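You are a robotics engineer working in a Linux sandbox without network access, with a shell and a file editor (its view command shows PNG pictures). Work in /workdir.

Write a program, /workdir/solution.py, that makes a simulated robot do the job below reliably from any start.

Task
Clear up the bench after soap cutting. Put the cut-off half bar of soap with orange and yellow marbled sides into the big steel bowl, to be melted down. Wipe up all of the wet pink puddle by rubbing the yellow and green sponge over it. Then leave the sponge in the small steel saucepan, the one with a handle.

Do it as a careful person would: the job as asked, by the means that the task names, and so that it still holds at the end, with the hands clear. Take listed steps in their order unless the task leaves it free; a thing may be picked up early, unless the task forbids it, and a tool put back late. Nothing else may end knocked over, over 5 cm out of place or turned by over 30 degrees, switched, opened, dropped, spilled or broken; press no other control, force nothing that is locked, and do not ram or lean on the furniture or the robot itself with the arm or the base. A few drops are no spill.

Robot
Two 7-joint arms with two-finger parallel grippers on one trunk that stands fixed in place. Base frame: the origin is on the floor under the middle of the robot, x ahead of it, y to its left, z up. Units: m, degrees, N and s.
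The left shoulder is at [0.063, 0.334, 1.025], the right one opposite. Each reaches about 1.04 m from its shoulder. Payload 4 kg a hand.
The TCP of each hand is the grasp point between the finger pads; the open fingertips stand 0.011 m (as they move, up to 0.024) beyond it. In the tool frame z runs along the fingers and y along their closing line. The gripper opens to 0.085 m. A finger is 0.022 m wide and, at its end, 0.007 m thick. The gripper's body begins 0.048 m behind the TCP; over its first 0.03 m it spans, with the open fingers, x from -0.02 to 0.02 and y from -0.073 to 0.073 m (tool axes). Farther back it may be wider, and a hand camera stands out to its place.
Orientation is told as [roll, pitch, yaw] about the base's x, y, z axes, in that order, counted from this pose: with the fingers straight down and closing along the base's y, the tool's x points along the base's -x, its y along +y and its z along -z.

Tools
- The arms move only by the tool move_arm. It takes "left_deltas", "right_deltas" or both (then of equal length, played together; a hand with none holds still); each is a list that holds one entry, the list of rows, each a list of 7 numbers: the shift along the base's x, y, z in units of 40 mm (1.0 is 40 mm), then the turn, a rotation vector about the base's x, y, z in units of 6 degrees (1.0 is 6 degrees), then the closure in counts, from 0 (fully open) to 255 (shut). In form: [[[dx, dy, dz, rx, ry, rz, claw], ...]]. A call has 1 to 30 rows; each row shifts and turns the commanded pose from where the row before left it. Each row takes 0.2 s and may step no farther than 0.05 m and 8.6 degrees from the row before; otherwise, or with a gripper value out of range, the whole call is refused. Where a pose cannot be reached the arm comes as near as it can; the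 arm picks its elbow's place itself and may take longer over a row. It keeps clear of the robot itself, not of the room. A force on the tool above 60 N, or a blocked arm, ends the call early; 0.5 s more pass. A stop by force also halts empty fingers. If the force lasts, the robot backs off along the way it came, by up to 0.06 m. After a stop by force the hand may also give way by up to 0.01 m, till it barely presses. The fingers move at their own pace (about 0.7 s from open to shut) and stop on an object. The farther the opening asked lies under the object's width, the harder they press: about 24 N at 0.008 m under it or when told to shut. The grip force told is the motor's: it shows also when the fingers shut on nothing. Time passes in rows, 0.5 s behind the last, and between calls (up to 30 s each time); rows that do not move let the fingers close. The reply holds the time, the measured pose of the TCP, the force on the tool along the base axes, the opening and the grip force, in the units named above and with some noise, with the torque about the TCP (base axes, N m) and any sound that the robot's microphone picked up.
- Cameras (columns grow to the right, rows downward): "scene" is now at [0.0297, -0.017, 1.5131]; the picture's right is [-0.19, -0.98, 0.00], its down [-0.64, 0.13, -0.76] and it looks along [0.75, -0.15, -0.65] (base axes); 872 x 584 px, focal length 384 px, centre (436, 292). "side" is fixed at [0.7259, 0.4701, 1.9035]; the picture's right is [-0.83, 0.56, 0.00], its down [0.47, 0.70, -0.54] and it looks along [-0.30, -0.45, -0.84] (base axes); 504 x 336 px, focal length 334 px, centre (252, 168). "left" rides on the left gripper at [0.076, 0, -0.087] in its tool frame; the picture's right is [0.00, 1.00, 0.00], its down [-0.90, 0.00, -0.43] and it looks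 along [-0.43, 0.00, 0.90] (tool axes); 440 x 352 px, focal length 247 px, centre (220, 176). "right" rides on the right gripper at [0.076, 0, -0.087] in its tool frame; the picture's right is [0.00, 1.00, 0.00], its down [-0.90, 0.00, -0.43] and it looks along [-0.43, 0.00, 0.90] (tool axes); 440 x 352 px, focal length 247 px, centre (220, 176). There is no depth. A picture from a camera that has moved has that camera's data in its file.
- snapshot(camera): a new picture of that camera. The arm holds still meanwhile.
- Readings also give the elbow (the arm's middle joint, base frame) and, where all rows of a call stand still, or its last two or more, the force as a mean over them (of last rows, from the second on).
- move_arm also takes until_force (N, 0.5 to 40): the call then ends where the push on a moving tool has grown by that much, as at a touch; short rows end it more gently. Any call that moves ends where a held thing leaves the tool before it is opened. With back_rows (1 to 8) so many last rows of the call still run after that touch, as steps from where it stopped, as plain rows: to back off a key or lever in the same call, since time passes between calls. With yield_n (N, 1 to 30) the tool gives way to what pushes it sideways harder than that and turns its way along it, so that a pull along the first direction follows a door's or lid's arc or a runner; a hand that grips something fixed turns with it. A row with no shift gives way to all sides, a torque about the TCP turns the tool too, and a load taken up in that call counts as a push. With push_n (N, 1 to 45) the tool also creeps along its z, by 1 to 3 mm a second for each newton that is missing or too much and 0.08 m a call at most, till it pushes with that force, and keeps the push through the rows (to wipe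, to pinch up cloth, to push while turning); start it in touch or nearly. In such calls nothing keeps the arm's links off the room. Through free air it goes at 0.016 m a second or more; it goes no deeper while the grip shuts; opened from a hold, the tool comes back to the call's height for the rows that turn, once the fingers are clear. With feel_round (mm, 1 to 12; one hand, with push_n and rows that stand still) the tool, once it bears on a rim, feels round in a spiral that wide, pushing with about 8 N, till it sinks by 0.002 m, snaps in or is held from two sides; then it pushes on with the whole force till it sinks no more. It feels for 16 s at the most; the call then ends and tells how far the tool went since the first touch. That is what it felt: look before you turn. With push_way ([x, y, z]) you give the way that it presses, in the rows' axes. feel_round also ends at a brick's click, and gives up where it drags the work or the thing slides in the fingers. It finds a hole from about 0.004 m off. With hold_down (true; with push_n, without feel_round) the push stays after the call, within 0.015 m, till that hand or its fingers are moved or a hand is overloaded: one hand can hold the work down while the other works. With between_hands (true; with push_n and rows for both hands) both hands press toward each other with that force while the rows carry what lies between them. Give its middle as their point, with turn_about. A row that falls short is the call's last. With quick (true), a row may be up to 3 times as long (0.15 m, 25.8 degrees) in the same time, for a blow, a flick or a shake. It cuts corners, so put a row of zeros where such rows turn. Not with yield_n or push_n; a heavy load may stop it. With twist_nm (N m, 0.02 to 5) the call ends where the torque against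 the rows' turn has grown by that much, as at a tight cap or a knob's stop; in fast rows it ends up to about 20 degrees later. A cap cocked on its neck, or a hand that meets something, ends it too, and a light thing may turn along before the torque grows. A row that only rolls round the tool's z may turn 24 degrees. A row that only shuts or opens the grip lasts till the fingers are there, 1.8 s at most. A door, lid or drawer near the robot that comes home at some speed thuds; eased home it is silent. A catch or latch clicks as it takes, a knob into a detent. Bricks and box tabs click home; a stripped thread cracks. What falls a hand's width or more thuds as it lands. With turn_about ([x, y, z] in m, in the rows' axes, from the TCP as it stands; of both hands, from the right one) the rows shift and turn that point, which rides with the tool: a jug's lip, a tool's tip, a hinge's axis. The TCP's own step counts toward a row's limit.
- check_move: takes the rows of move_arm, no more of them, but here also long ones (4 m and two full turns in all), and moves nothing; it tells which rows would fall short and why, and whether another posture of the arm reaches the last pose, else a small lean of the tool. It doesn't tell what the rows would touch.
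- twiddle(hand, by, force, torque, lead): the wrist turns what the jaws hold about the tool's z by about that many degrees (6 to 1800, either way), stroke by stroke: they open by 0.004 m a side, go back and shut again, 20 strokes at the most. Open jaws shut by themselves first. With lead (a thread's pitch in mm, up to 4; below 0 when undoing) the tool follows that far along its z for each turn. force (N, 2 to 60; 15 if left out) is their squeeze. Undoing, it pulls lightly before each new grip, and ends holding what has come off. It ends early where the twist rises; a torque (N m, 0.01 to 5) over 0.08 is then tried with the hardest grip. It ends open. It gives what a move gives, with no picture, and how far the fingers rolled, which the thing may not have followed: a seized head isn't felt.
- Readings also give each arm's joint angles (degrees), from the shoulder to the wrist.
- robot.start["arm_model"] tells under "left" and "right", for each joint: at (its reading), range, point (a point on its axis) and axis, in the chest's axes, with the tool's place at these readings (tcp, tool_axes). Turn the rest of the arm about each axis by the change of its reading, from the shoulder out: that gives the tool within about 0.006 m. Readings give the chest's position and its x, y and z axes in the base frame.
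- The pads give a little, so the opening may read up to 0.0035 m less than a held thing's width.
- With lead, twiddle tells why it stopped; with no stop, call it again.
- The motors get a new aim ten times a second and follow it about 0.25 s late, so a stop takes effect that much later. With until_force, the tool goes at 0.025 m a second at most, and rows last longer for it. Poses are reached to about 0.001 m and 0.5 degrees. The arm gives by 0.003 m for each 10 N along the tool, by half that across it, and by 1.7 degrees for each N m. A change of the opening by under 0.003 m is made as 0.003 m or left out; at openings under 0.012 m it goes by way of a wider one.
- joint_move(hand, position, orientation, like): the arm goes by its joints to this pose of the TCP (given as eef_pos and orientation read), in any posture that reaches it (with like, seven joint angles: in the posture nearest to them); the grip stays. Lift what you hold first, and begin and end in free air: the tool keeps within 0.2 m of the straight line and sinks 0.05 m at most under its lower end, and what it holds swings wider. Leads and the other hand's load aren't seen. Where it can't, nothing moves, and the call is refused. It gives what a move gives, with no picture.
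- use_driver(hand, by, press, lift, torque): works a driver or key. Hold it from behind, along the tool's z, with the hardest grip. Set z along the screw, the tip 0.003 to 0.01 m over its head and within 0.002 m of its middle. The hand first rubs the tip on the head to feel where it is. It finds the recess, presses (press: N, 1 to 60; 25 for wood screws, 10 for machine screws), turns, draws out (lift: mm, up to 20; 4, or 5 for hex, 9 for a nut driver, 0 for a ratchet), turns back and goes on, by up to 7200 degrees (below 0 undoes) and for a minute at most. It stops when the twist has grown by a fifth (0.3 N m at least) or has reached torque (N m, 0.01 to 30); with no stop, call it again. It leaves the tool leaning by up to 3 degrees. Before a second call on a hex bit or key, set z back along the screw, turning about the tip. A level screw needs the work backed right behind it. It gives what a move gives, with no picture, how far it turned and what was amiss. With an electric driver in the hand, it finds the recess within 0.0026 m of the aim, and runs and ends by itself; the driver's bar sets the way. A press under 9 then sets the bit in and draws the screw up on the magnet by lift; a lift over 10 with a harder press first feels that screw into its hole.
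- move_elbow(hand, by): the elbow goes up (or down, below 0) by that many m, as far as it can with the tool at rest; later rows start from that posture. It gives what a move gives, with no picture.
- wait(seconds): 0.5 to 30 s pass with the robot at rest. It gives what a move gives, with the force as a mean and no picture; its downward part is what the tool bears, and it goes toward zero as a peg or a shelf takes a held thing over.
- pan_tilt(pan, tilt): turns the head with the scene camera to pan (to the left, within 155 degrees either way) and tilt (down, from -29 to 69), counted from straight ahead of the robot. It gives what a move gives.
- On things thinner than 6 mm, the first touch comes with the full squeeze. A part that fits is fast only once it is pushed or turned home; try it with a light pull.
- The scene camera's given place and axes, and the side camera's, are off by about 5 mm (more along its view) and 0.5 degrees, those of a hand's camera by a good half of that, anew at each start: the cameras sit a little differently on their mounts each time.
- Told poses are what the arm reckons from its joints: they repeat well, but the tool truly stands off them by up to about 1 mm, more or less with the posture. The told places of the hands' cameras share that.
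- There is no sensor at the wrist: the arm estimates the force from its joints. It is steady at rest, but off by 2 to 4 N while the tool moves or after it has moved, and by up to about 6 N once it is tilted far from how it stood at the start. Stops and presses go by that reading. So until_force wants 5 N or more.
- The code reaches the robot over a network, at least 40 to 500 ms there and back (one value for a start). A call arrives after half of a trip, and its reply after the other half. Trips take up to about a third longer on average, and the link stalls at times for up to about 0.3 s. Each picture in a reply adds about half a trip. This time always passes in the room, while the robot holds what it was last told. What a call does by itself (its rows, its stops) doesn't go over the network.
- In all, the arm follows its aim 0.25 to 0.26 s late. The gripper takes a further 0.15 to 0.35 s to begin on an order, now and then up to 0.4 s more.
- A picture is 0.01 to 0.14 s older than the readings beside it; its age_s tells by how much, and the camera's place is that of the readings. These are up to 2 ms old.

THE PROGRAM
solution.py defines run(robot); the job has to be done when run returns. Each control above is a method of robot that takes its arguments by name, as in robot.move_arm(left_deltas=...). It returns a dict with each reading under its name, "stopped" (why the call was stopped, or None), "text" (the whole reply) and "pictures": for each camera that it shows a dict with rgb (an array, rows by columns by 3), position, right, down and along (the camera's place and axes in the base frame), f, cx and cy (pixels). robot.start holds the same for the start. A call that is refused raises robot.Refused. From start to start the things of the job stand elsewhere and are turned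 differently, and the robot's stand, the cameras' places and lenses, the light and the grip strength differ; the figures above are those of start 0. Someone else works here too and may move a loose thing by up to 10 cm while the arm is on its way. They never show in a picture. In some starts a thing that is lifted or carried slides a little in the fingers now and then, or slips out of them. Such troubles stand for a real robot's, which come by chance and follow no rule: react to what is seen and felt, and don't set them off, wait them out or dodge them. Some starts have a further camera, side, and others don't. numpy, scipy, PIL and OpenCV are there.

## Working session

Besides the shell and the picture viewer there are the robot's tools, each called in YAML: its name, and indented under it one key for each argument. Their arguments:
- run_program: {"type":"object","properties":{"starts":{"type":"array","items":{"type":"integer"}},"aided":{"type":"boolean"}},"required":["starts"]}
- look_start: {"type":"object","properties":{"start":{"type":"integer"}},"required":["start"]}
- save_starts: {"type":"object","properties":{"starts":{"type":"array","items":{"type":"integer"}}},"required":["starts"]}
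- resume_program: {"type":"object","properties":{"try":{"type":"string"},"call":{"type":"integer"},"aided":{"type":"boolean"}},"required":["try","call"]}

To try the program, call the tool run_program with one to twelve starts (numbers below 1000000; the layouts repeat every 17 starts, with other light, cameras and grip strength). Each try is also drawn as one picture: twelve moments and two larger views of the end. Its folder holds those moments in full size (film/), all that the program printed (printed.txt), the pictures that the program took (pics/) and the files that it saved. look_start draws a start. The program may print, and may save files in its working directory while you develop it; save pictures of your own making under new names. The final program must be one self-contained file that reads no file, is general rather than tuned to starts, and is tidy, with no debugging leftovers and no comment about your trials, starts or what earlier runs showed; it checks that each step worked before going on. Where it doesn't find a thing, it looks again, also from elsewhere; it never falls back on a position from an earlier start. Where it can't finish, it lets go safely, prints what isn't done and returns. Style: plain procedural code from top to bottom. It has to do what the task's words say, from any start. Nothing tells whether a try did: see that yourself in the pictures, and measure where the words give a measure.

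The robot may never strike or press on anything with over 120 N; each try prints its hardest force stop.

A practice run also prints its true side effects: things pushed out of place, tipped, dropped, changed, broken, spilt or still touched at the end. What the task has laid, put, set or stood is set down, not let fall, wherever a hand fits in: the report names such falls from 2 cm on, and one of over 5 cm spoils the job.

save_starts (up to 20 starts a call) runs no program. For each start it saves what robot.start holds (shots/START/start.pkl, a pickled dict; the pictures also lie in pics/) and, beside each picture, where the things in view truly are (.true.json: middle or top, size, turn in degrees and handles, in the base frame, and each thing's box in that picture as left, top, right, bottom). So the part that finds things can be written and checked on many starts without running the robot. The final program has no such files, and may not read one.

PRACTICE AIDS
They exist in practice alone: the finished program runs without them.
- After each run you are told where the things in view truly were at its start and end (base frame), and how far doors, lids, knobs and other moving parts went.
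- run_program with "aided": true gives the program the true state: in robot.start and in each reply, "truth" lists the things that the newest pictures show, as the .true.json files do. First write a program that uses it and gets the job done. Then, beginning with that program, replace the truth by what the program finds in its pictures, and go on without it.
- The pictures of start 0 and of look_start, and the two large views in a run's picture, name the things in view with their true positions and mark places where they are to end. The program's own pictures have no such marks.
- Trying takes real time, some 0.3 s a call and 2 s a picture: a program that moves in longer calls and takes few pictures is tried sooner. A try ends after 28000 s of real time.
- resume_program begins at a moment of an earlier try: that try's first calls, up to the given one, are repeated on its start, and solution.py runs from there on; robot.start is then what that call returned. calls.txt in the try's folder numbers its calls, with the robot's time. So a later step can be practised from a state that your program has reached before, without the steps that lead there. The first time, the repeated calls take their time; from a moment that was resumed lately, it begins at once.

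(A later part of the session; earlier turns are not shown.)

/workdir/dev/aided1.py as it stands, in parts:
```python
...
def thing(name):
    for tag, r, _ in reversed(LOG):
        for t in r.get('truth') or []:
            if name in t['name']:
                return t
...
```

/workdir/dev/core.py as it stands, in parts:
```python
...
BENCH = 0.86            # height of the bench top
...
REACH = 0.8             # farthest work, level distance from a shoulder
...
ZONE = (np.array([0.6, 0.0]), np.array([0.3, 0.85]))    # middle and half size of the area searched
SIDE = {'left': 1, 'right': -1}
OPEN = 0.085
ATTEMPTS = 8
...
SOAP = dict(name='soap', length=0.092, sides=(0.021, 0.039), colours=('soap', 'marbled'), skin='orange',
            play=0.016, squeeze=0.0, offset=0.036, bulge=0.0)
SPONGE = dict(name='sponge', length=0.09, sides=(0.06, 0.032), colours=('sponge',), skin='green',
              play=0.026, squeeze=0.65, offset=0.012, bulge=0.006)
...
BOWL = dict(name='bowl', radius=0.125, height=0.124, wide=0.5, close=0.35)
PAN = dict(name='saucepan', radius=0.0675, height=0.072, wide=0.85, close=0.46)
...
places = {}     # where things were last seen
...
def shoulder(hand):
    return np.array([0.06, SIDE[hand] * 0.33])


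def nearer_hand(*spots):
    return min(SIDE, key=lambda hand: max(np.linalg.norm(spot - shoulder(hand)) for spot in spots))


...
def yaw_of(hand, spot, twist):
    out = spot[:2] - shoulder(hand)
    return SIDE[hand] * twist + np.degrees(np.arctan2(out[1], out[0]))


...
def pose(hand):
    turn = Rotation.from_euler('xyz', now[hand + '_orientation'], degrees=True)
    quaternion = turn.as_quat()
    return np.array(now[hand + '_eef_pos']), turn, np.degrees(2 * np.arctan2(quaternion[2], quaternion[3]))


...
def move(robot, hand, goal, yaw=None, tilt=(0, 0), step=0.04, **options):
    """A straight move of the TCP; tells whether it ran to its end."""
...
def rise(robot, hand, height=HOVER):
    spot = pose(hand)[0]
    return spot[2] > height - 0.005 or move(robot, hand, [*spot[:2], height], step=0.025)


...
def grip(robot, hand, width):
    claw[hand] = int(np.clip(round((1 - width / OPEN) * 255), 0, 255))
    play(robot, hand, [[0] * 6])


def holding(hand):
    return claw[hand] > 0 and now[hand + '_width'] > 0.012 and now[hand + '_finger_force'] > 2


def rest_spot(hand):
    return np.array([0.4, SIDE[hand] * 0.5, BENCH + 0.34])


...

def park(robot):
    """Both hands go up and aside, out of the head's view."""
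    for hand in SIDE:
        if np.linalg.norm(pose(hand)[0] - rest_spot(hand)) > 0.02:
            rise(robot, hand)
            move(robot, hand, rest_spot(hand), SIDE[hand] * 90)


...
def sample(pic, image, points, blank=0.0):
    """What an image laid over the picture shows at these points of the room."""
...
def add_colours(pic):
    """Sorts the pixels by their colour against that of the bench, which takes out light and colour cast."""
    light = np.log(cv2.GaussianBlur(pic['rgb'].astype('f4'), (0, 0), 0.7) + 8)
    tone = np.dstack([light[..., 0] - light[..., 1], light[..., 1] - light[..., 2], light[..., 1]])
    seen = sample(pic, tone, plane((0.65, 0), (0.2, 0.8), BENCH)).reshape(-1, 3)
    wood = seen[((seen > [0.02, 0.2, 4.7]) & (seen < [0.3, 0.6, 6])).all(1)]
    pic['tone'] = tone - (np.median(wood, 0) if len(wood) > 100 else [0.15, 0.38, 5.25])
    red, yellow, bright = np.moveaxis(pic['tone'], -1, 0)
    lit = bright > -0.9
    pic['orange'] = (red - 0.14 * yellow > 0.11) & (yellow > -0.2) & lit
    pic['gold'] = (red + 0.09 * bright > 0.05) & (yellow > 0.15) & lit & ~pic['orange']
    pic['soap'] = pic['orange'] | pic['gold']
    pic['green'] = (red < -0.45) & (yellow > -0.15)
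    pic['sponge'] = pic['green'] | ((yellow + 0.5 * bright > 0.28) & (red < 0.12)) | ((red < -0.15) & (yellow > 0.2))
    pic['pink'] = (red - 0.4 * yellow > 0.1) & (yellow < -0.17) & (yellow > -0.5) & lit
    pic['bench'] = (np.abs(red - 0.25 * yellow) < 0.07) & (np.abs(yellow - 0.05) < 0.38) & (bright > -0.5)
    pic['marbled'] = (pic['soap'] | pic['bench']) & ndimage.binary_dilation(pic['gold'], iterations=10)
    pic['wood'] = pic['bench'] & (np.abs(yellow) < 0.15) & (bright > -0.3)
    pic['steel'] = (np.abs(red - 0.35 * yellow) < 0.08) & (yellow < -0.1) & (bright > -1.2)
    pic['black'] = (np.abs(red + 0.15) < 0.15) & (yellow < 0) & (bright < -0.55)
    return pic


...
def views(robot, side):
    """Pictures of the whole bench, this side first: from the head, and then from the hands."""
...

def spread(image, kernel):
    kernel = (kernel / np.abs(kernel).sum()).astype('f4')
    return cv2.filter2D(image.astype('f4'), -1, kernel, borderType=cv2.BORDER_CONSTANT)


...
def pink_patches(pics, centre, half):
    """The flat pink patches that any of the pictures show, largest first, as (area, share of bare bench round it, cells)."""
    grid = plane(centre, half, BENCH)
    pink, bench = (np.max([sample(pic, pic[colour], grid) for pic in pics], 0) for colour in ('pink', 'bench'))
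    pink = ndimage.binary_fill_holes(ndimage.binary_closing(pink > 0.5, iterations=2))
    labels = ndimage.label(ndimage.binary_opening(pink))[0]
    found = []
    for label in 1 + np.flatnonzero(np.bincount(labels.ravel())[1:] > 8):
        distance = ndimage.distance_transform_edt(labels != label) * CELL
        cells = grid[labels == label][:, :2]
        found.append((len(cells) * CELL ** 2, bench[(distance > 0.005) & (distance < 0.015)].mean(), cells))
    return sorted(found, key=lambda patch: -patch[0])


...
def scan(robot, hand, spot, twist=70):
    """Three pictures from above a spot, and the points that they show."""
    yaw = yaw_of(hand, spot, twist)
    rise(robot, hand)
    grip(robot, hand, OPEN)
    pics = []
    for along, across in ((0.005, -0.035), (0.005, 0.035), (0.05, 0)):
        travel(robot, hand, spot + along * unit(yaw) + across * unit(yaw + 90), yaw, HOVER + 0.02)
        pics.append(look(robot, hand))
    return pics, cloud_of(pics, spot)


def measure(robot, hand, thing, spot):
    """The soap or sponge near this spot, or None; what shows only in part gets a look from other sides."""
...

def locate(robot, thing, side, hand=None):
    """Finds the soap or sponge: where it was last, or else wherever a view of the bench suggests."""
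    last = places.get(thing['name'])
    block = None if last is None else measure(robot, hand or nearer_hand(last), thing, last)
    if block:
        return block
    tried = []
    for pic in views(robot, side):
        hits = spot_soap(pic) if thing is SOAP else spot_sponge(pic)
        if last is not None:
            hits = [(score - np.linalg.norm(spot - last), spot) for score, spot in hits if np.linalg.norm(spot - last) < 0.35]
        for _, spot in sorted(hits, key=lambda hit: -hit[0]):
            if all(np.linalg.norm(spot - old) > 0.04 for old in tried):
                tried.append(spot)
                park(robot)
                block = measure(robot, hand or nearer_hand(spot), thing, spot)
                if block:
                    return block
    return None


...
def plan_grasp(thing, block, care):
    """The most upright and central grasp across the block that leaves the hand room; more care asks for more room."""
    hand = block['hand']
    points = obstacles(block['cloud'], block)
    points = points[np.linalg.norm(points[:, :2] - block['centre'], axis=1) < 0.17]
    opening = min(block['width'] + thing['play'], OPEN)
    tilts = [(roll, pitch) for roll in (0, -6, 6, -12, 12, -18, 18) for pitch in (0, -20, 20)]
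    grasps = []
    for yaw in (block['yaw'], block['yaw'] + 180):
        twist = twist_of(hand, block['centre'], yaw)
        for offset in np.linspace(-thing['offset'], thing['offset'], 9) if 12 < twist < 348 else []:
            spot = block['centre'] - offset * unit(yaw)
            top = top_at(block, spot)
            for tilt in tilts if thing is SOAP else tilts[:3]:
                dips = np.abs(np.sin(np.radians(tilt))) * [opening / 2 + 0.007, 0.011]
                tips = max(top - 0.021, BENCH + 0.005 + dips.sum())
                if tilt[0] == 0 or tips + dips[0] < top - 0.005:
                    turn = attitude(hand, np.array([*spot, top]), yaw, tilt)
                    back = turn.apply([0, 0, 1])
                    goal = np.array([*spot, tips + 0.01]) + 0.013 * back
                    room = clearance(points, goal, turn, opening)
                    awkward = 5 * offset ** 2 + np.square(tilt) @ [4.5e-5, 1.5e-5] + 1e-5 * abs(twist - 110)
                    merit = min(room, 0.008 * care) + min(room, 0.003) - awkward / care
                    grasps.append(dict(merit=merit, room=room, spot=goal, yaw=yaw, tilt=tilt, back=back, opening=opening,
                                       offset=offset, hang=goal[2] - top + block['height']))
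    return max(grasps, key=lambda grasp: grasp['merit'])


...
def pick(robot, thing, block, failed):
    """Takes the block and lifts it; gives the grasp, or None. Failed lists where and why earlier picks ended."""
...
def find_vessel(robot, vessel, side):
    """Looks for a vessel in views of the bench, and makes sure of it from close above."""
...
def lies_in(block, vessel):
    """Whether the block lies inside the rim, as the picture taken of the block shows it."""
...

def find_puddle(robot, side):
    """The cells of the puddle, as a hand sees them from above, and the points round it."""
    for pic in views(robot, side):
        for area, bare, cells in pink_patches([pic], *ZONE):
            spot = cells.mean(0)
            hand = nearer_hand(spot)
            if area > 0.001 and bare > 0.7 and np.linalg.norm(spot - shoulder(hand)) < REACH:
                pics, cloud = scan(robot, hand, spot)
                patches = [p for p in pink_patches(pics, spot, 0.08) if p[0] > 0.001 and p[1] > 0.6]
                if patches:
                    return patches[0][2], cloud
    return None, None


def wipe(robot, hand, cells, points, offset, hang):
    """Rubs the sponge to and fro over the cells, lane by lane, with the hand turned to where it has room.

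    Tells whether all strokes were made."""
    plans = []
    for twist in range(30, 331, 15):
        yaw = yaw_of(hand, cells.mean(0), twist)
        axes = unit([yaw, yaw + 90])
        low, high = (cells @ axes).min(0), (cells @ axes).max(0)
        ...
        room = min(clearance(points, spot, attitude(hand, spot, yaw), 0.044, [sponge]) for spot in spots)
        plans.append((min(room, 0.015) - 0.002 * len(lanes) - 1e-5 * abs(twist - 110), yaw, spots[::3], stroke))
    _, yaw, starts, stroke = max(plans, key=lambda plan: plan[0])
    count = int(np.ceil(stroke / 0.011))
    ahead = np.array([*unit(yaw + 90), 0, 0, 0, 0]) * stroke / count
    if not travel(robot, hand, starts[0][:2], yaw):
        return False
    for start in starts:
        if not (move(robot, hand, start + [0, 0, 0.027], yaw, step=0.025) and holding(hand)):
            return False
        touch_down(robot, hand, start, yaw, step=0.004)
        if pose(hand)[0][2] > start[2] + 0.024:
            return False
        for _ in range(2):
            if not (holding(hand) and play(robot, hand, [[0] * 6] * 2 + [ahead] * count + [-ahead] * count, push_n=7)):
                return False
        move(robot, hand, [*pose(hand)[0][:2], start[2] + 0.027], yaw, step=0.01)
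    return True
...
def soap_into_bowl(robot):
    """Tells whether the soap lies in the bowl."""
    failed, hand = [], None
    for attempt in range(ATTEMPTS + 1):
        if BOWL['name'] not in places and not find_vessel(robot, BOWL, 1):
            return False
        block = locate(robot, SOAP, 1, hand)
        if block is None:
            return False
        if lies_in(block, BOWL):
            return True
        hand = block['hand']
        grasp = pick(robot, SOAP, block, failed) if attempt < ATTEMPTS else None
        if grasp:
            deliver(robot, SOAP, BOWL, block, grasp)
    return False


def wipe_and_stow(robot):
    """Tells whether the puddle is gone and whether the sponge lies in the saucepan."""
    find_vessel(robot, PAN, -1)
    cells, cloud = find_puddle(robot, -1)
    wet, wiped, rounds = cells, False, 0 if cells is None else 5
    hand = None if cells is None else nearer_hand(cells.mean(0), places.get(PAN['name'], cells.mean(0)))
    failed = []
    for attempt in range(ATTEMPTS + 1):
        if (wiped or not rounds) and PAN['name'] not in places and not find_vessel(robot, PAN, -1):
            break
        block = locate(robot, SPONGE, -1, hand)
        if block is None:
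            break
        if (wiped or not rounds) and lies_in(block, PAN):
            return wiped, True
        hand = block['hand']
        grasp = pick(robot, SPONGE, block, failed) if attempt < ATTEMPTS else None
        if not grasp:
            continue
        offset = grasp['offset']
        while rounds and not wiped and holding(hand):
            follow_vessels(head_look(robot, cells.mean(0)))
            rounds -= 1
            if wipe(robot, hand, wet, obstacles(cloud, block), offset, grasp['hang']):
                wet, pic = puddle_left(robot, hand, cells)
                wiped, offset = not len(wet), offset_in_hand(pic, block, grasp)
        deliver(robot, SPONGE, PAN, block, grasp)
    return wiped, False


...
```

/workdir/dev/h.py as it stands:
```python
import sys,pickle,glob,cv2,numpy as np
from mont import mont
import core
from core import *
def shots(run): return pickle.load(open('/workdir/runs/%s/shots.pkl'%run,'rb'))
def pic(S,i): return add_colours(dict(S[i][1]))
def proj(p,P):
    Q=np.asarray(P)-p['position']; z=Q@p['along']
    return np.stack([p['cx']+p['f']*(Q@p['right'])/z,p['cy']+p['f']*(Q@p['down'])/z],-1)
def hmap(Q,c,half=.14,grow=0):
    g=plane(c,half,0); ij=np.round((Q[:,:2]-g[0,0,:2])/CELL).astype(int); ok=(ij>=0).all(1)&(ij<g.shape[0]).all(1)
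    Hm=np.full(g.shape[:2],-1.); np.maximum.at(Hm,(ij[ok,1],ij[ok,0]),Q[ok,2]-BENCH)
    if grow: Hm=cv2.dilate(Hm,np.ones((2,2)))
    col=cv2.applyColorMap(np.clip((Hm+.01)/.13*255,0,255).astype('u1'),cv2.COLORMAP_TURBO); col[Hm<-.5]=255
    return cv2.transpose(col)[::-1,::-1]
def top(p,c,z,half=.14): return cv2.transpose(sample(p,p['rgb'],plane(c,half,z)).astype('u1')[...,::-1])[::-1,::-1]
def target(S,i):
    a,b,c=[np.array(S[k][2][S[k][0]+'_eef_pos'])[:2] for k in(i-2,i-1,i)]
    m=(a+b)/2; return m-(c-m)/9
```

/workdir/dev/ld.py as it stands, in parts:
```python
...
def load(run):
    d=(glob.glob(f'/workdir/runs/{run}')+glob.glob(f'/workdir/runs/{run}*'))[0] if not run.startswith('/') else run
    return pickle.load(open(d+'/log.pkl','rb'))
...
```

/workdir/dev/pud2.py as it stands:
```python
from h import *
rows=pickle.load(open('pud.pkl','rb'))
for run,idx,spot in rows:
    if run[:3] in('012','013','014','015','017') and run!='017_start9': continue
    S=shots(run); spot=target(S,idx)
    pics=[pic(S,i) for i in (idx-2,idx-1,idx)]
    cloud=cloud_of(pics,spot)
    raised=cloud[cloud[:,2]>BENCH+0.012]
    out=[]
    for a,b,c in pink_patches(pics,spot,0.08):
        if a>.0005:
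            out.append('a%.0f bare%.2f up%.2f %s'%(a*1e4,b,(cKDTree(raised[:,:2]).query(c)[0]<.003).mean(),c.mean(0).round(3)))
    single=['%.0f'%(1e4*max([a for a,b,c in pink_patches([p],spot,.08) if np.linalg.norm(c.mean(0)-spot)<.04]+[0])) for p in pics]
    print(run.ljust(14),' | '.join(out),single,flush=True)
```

```bash
cd /workdir/dev; python3 - <<'E'
s=open('core.py').read()
old="""    pic['wood'] = pic['bench'] & (np.abs(yellow) < 0.15) & (bright > -0.3)
"""
new=old+"""    pic['bare'] = pic['bench'] | ((np.abs(red + 0.12) < 0.1) & (np.abs(yellow + 0.3) < 0.15) & (bright > -0.1))
"""
assert old in s
s=s.replace(old,new)
s=s.replace("""    pink, bench = (np.max([sample(pic, pic[colour], grid) for pic in pics], 0) for colour in ('pink', 'bench'))""","""    pink, bare = (np.max([sample(pic, pic[colour], grid) for pic in pics], 0) for colour in ('pink', 'bare'))""")
s=s.replace("bench[(distance > 0.005) & (distance < 0.015)].mean()","bare[(distance > 0.005) & (distance < 0.015)].mean()")
open('core.py','w').write(s)
E
cat > pud3.py <<'E'
from ves import *
rows=pickle.load(open('pud.pkl','rb'))
POS={int(r[0].split('start')[1])%17:r[2] for r in rows}
def one(s):
    st=pickle.load(open('/workdir/shots/%d/start.pkl'%s,'rb'))
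    p=add_colours({k:np.asarray(v) for k,v in st['pictures']['scene'].items()})
    spot=POS[s%17]; P=pink_patches([p],*ZONE)
    t=[x for x in P if np.linalg.norm(x[2].mean(0)-spot)<.05]
    o=[x for x in P if np.linalg.norm(x[2].mean(0)-spot)>=.05 and .001<x[0]<.008 and min(np.linalg.norm(x[2].mean(0)-shoulder(h)) for h in SIDE)<REACH]
    o=max(o,key=lambda x:x[1]) if o else (0,0,np.zeros((1,2)))
    if not t: return s,0,0,np.zeros(3),o[0],o[1],o[2].mean(0)
    c=t[0][2]; T=sample(p,p['tone'],np.dstack([c[None],np.full((1,len(c)),BENCH)]))[0]
    return s,t[0][0]*1e4,t[0][1],np.median(T,0),o[0]*1e4,o[1],o[2].mean(0)
if __name__=='__main__':
    print(sorted(POS))
    R=Pool(2).map(one,sorted(int(os.path.basename(d)) for d in glob.glob('/workdir/shots/*')))
    np.set_printoptions(suppress=True,linewidth=150,precision=2)
    print(len(R),'area',np.percentile([r[1] for r in R],[0,5,50,100]),'bare',np.percentile([r[2] for r in R],[0,5,50,100]),'other',np.percentile([r[5] for r in R],[50,90,100]))
    print(np.percentile([r[3] for r in R if r[1]],[0,5,50,95,100],axis=0))
    for r in R:
        if r[1]<34 or r[2]<.9 or r[5]>.6 or r[3][1]<-.43: print(r[0],'%.0f %.2f'%r[1:3],r[3],'other %.0f %.2f'%r[4:6],r[6])
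E
python3 pud3.py
```

```text
[0, 1, 2, 3, 4, 5, 6, 7, 8, 9, 10, 11, 12, 13, 14, 15, 16]
99 area [28.92 36.14 39.36 42.96] bare [0.78 0.91 1.   1.  ] other [0.36 0.77 0.86]
[[-0.01 -0.45 -0.27]
 [ 0.01 -0.44 -0.23]
 [ 0.03 -0.4  -0.15]
 [ 0.06 -0.34 -0.09]
 [ 0.1  -0.32 -0.05]]
0 40 1.00 [ 0.04 -0.44 -0.27] other 13 0.60 [0.79 0.58]
2 36 1.00 [ 0.02 -0.4  -0.19] other 11 0.66 [ 0.72 -0.08]
3 42 1.00 [ 0.06 -0.39 -0.18] other 11 0.76 [0.74 0.65]
4 39 1.00 [ 0.04 -0.37 -0.11] other 18 0.75 [ 0.72 -0.02]
5 40 1.00 [ 0.06 -0.4  -0.18] other 10 0.77 [0.56 0.64]
7 41 1.00 [ 0.03 -0.44 -0.14] other 0 0.00 [0. 0.]
9 35 1.00 [ 0.02 -0.35 -0.05] other 13 0.86 [ 0.77 -0.02]
10 41 1.00 [ 0.03 -0.45 -0.2 ] other 10 0.80 [0.63 0.64]
13 38 0.94 [ 0.02 -0.43 -0.16] other 11 0.63 [ 0.72 -0.09]
16 36 1.00 [ 0.01 -0.41 -0.13] other 12 0.66 [ 0.75 -0.03]
21 40 1.00 [ 0.05 -0.37 -0.14] other 11 0.75 [0.74 0.7 ]
22 40 1.00 [ 0.05 -0.37 -0.11] other 10 0.82 [ 0.71 -0.07]
26 39 1.00 [ 0.05 -0.37 -0.17] other 13 0.75 [ 0.75 -0.02]
27 40 1.00 [ 0.05 -0.37 -0.09] other 16 0.74 [ 0.79 -0.08]
30 38 1.00 [ 0.03 -0.42 -0.11] other 14 0.78 [0.56 0.62]
32 38 1.00 [ 0.02 -0.43 -0.18] other 11 0.33 [0.72 0.36]
37 42 1.00 [ 0.03 -0.43 -0.16] other 10 0.78 [0.56 0.64]
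38 41 1.00 [ 0.03 -0.42 -0.16] other 10 0.78 [0.57 0.68]
39 38 1.00 [ 0.01 -0.42 -0.11] other 10 0.77 [0.55 0.65]
40 41 0.96 [ 0.05 -0.43 -0.22] other 10 0.77 [0.62 0.64]
41 37 1.00 [ 0.02 -0.43 -0.12] other 0 0.00 [0. 0.]
43 41 1.00 [ 0.03 -0.41 -0.13] other 11 0.68 [0.78 0.68]
44 39 1.00 [ 0.01 -0.45 -0.13] other 0 0.00 [0. 0.]
45 39 1.00 [ 0.04 -0.41 -0.16] other 13 0.77 [0.55 0.69]
48 37 0.85 [ 0.01 -0.44 -0.18] other 0 0.00 [0. 0.]
50 38 0.86 [ 0.02 -0.42 -0.13] other 14 0.64 [ 0.77 -0.02]
52 41 1.00 [ 0.04 -0.39 -0.16] other 10 0.76 [0.57 0.65]
53 39 0.93 [ 0.01 -0.44 -0.2 ] other 12 0.56 [ 0.72 -0.08]
54 40 1.00 [ 0.01 -0.42 -0.17] other 10 0.78 [0.57 0.64]
55 39 1.00 [ 0.04 -0.38 -0.17] other 15 0.67 [ 0.73 -0.03]
57 42 0.95 [ 0.06 -0.41 -0.2 ] other 18 0.66 [0.8  0.63]
60 41 1.00 [ 0.03 -0.39 -0.05] other 12 0.70 [ 0.78 -0.03]
404 36 1.00 [-0.01 -0.44 -0.17] other 36 0.23 [ 0.74 -0.74]
2002 38 1.00 [ 0.01 -0.44 -0.18] other 18 0.00 [0.84 0.21]
2004 29 0.85 [ 0.03 -0.41 -0.16] other 0 0.00 [0. 0.]
2007 41 1.00 [ 0.03 -0.43 -0.19] other 26 0.28 [0.69 0.4 ]
2009 40 1.00 [ 0.1  -0.35 -0.11] other 27 0.73 [ 0.73 -0.07]
2016 41 1.00 [ 0.05 -0.41 -0.16] other 11 0.79 [0.63 0.66]
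2020 43 0.78 [ 0.06 -0.42 -0.12] other 0 0.00 [0. 0.]
2021 37 1.00 [ 0.04 -0.4  -0.24] other 10 0.63 [ 0.75 -0.08]
2023 40 1.00 [ 0.02 -0.43 -0.2 ] other 26 0.43 [0.74 0.34]
2027 38 1.00 [ 0.04 -0.37 -0.13] other 13 0.66 [ 0.73 -0.02]
2028 40 1.00 [ 0.02 -0.43 -0.16] other 12 0.77 [0.55 0.63]
2029 41 0.97 [ 0.04 -0.39 -0.13] other 14 0.77 [ 0.79 -0.07]
2031 42 1.00 [ 0.03 -0.44 -0.25] other 19 0.44 [ 0.8  -0.08]
2034 39 1.00 [ 0.05 -0.33 -0.13] other 11 0.72 [ 0.72 -0.02]
```

```bash
cd /workdir/dev; python3 - <<'E'
s=open('core.py').read()
def rep(a,b,n=1):
    global s
    assert s.count(a)==n,(a,s.count(a))
    s=s.replace(a,b)
rep("(yellow < -0.17) & (yellow > -0.5) & lit","(yellow < -0.17) & (yellow > -0.56) & lit")
rep('''def park(robot):
    """Both hands go up and aside, out of the head's view."""
    for hand in SIDE:
        if np.linalg.norm(pose(hand)[0] - rest_spot(hand)) > 0.02:
''','''def park(robot, busy=None):
    """The hands, all but the busy one, go up and aside, out of the head's view."""
    for hand in SIDE:
        if hand != busy and np.linalg.norm(pose(hand)[0] - rest_spot(hand)) > 0.02:
''')
rep('''    yaw = yaw_of(hand, spot, twist)
    rise(robot, hand)
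    grip(robot, hand, OPEN)
''','''    yaw = yaw_of(hand, spot, twist)
    park(robot, hand)
    rise(robot, hand)
    grip(robot, hand, OPEN)
''')
rep('''def locate(robot, thing, side, hand=None):
    """Finds the soap or sponge: where it was last, or else wherever a view of the bench suggests."""
    last = places.get(thing['name'])
    block = None if last is None else measure(robot, hand or nearer_hand(last), thing, last)
''','''def locate(robot, thing, side, goals):
    """Finds the soap or sponge, with the hand that also reaches the goals: where it was last, or where a view suggests."""
    last = places.get(thing['name'])
    block = None if last is None else measure(robot, nearer_hand(last, *goals), thing, last)
''')
rep('''                park(robot)
                block = measure(robot, hand or nearer_hand(spot), thing, spot)
''','''                block = measure(robot, nearer_hand(spot, *goals), thing, spot)
''')
a=s.index('def find_puddle'); b=s.index('def wipe(')
s=s[:a]+'''def likely_puddles(pics, centre, half):
    """The cells of the pink patches that have a puddle's size and bare bench round them, best first."""
    patches = sorted(pink_patches(pics, centre, half), key=lambda patch: -patch[0] * patch[1] ** 2)
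    return [cells for area, bare, cells in patches if 0.001 < area < 0.008 and bare > 0.55]


def find_puddle(robot, side):
    """The cells of the puddle, which a hand above it has to see lying flat, and the points round it."""
    tried = []
    for pic in views(robot, side):
        for spot in (cells.mean(0) for cells in likely_puddles([pic], *ZONE)):
            hand = nearer_hand(spot)
            if np.linalg.norm(spot - shoulder(hand)) < REACH and is_new(spot, tried):
                pics, cloud = scan(robot, hand, spot)
                raised = cKDTree(cloud[cloud[:, 2] > BENCH + 0.01, :2])
                for cells in likely_puddles(pics, spot, 0.08):
                    if np.mean(raised.query(cells)[0] < 0.003) < 0.2:
                        return cells, cloud
    return None, None


'''+s[b:]
rep('''            if all(np.linalg.norm(spot - old) > 0.04 for old in tried):
                tried.append(spot)
''','''            if is_new(spot, tried):
''',2)
rep('''def spread(image, kernel):''','''def is_new(spot, tried):
    """Whether a search has yet to try this spot; it then counts as tried."""
    if any(np.linalg.norm(spot - old) < 0.04 for old in tried):
        return False
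    tried.append(spot)
    return True


def spread(image, kernel):''')
rep('''        if not (move(robot, hand, start + [0, 0, 0.027], yaw, step=0.025) and holding(hand)):
''','''        if not (move(robot, hand, start + [0, 0, 0.027], yaw, step=0.01, until_force=9) and holding(hand)):
''')
rep('''    failed, hand = [], None
''','''    failed = []
''')
rep('''        block = locate(robot, SOAP, 1, hand)
''','''        block = locate(robot, SOAP, 1, [places[BOWL['name']]])
''')
rep('''        hand = block['hand']
        grasp = pick(robot, SOAP''','''        grasp = pick(robot, SOAP''')
rep('''    hand = None if cells is None else nearer_hand(cells.mean(0), places.get(PAN['name'], cells.mean(0)))
    failed = []
    for attempt in range(ATTEMPTS + 1):
        if (wiped or not rounds) and PAN['name'] not in places and not find_vessel(robot, PAN, -1):
            break
        block = locate(robot, SPONGE, -1, hand)
        if block is None:
            break
        if (wiped or not rounds) and lies_in(block, PAN):
''','''    failed = []
    for attempt in range(ATTEMPTS + 1):
        to_wipe = rounds > 0 and not wiped
        if not (to_wipe or PAN['name'] in places or find_vessel(robot, PAN, -1)):
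            break
        goals = [cells.mean(0)] if to_wipe else []
        if PAN['name'] in places:
            goals.append(places[PAN['name']])
        block = locate(robot, SPONGE, -1, goals)
        if block is None:
            break
        if not to_wipe and lies_in(block, PAN):
''')
open('core.py','w').write(s)
E
python3 pud3.py | head -8; python3 pud2.py | awk '{print}' | grep -vE "^[^|]*bare1.00 up0.00[^|]*$"; cat core.py tail.py > ../solution.py
```

```text
[0, 1, 2, 3, 4, 5, 6, 7, 8, 9, 10, 11, 12, 13, 14, 15, 16]
99 area [28.92 36.14 39.36 42.96] bare [0.78 0.91 1.   1.  ] other [0.36 0.77 0.86]
[[-0.01 -0.45 -0.27]
 [ 0.01 -0.44 -0.23]
 [ 0.03 -0.4  -0.15]
 [ 0.06 -0.34 -0.09]
 [ 0.1  -0.32 -0.05]]
0 40 1.00 [ 0.04 -0.44 -0.27] other 13 0.60 [0.79 0.58]
020_start404   a88 bare0.99 up0.75 [0.563 0.584] ['0', '0', '0']
```

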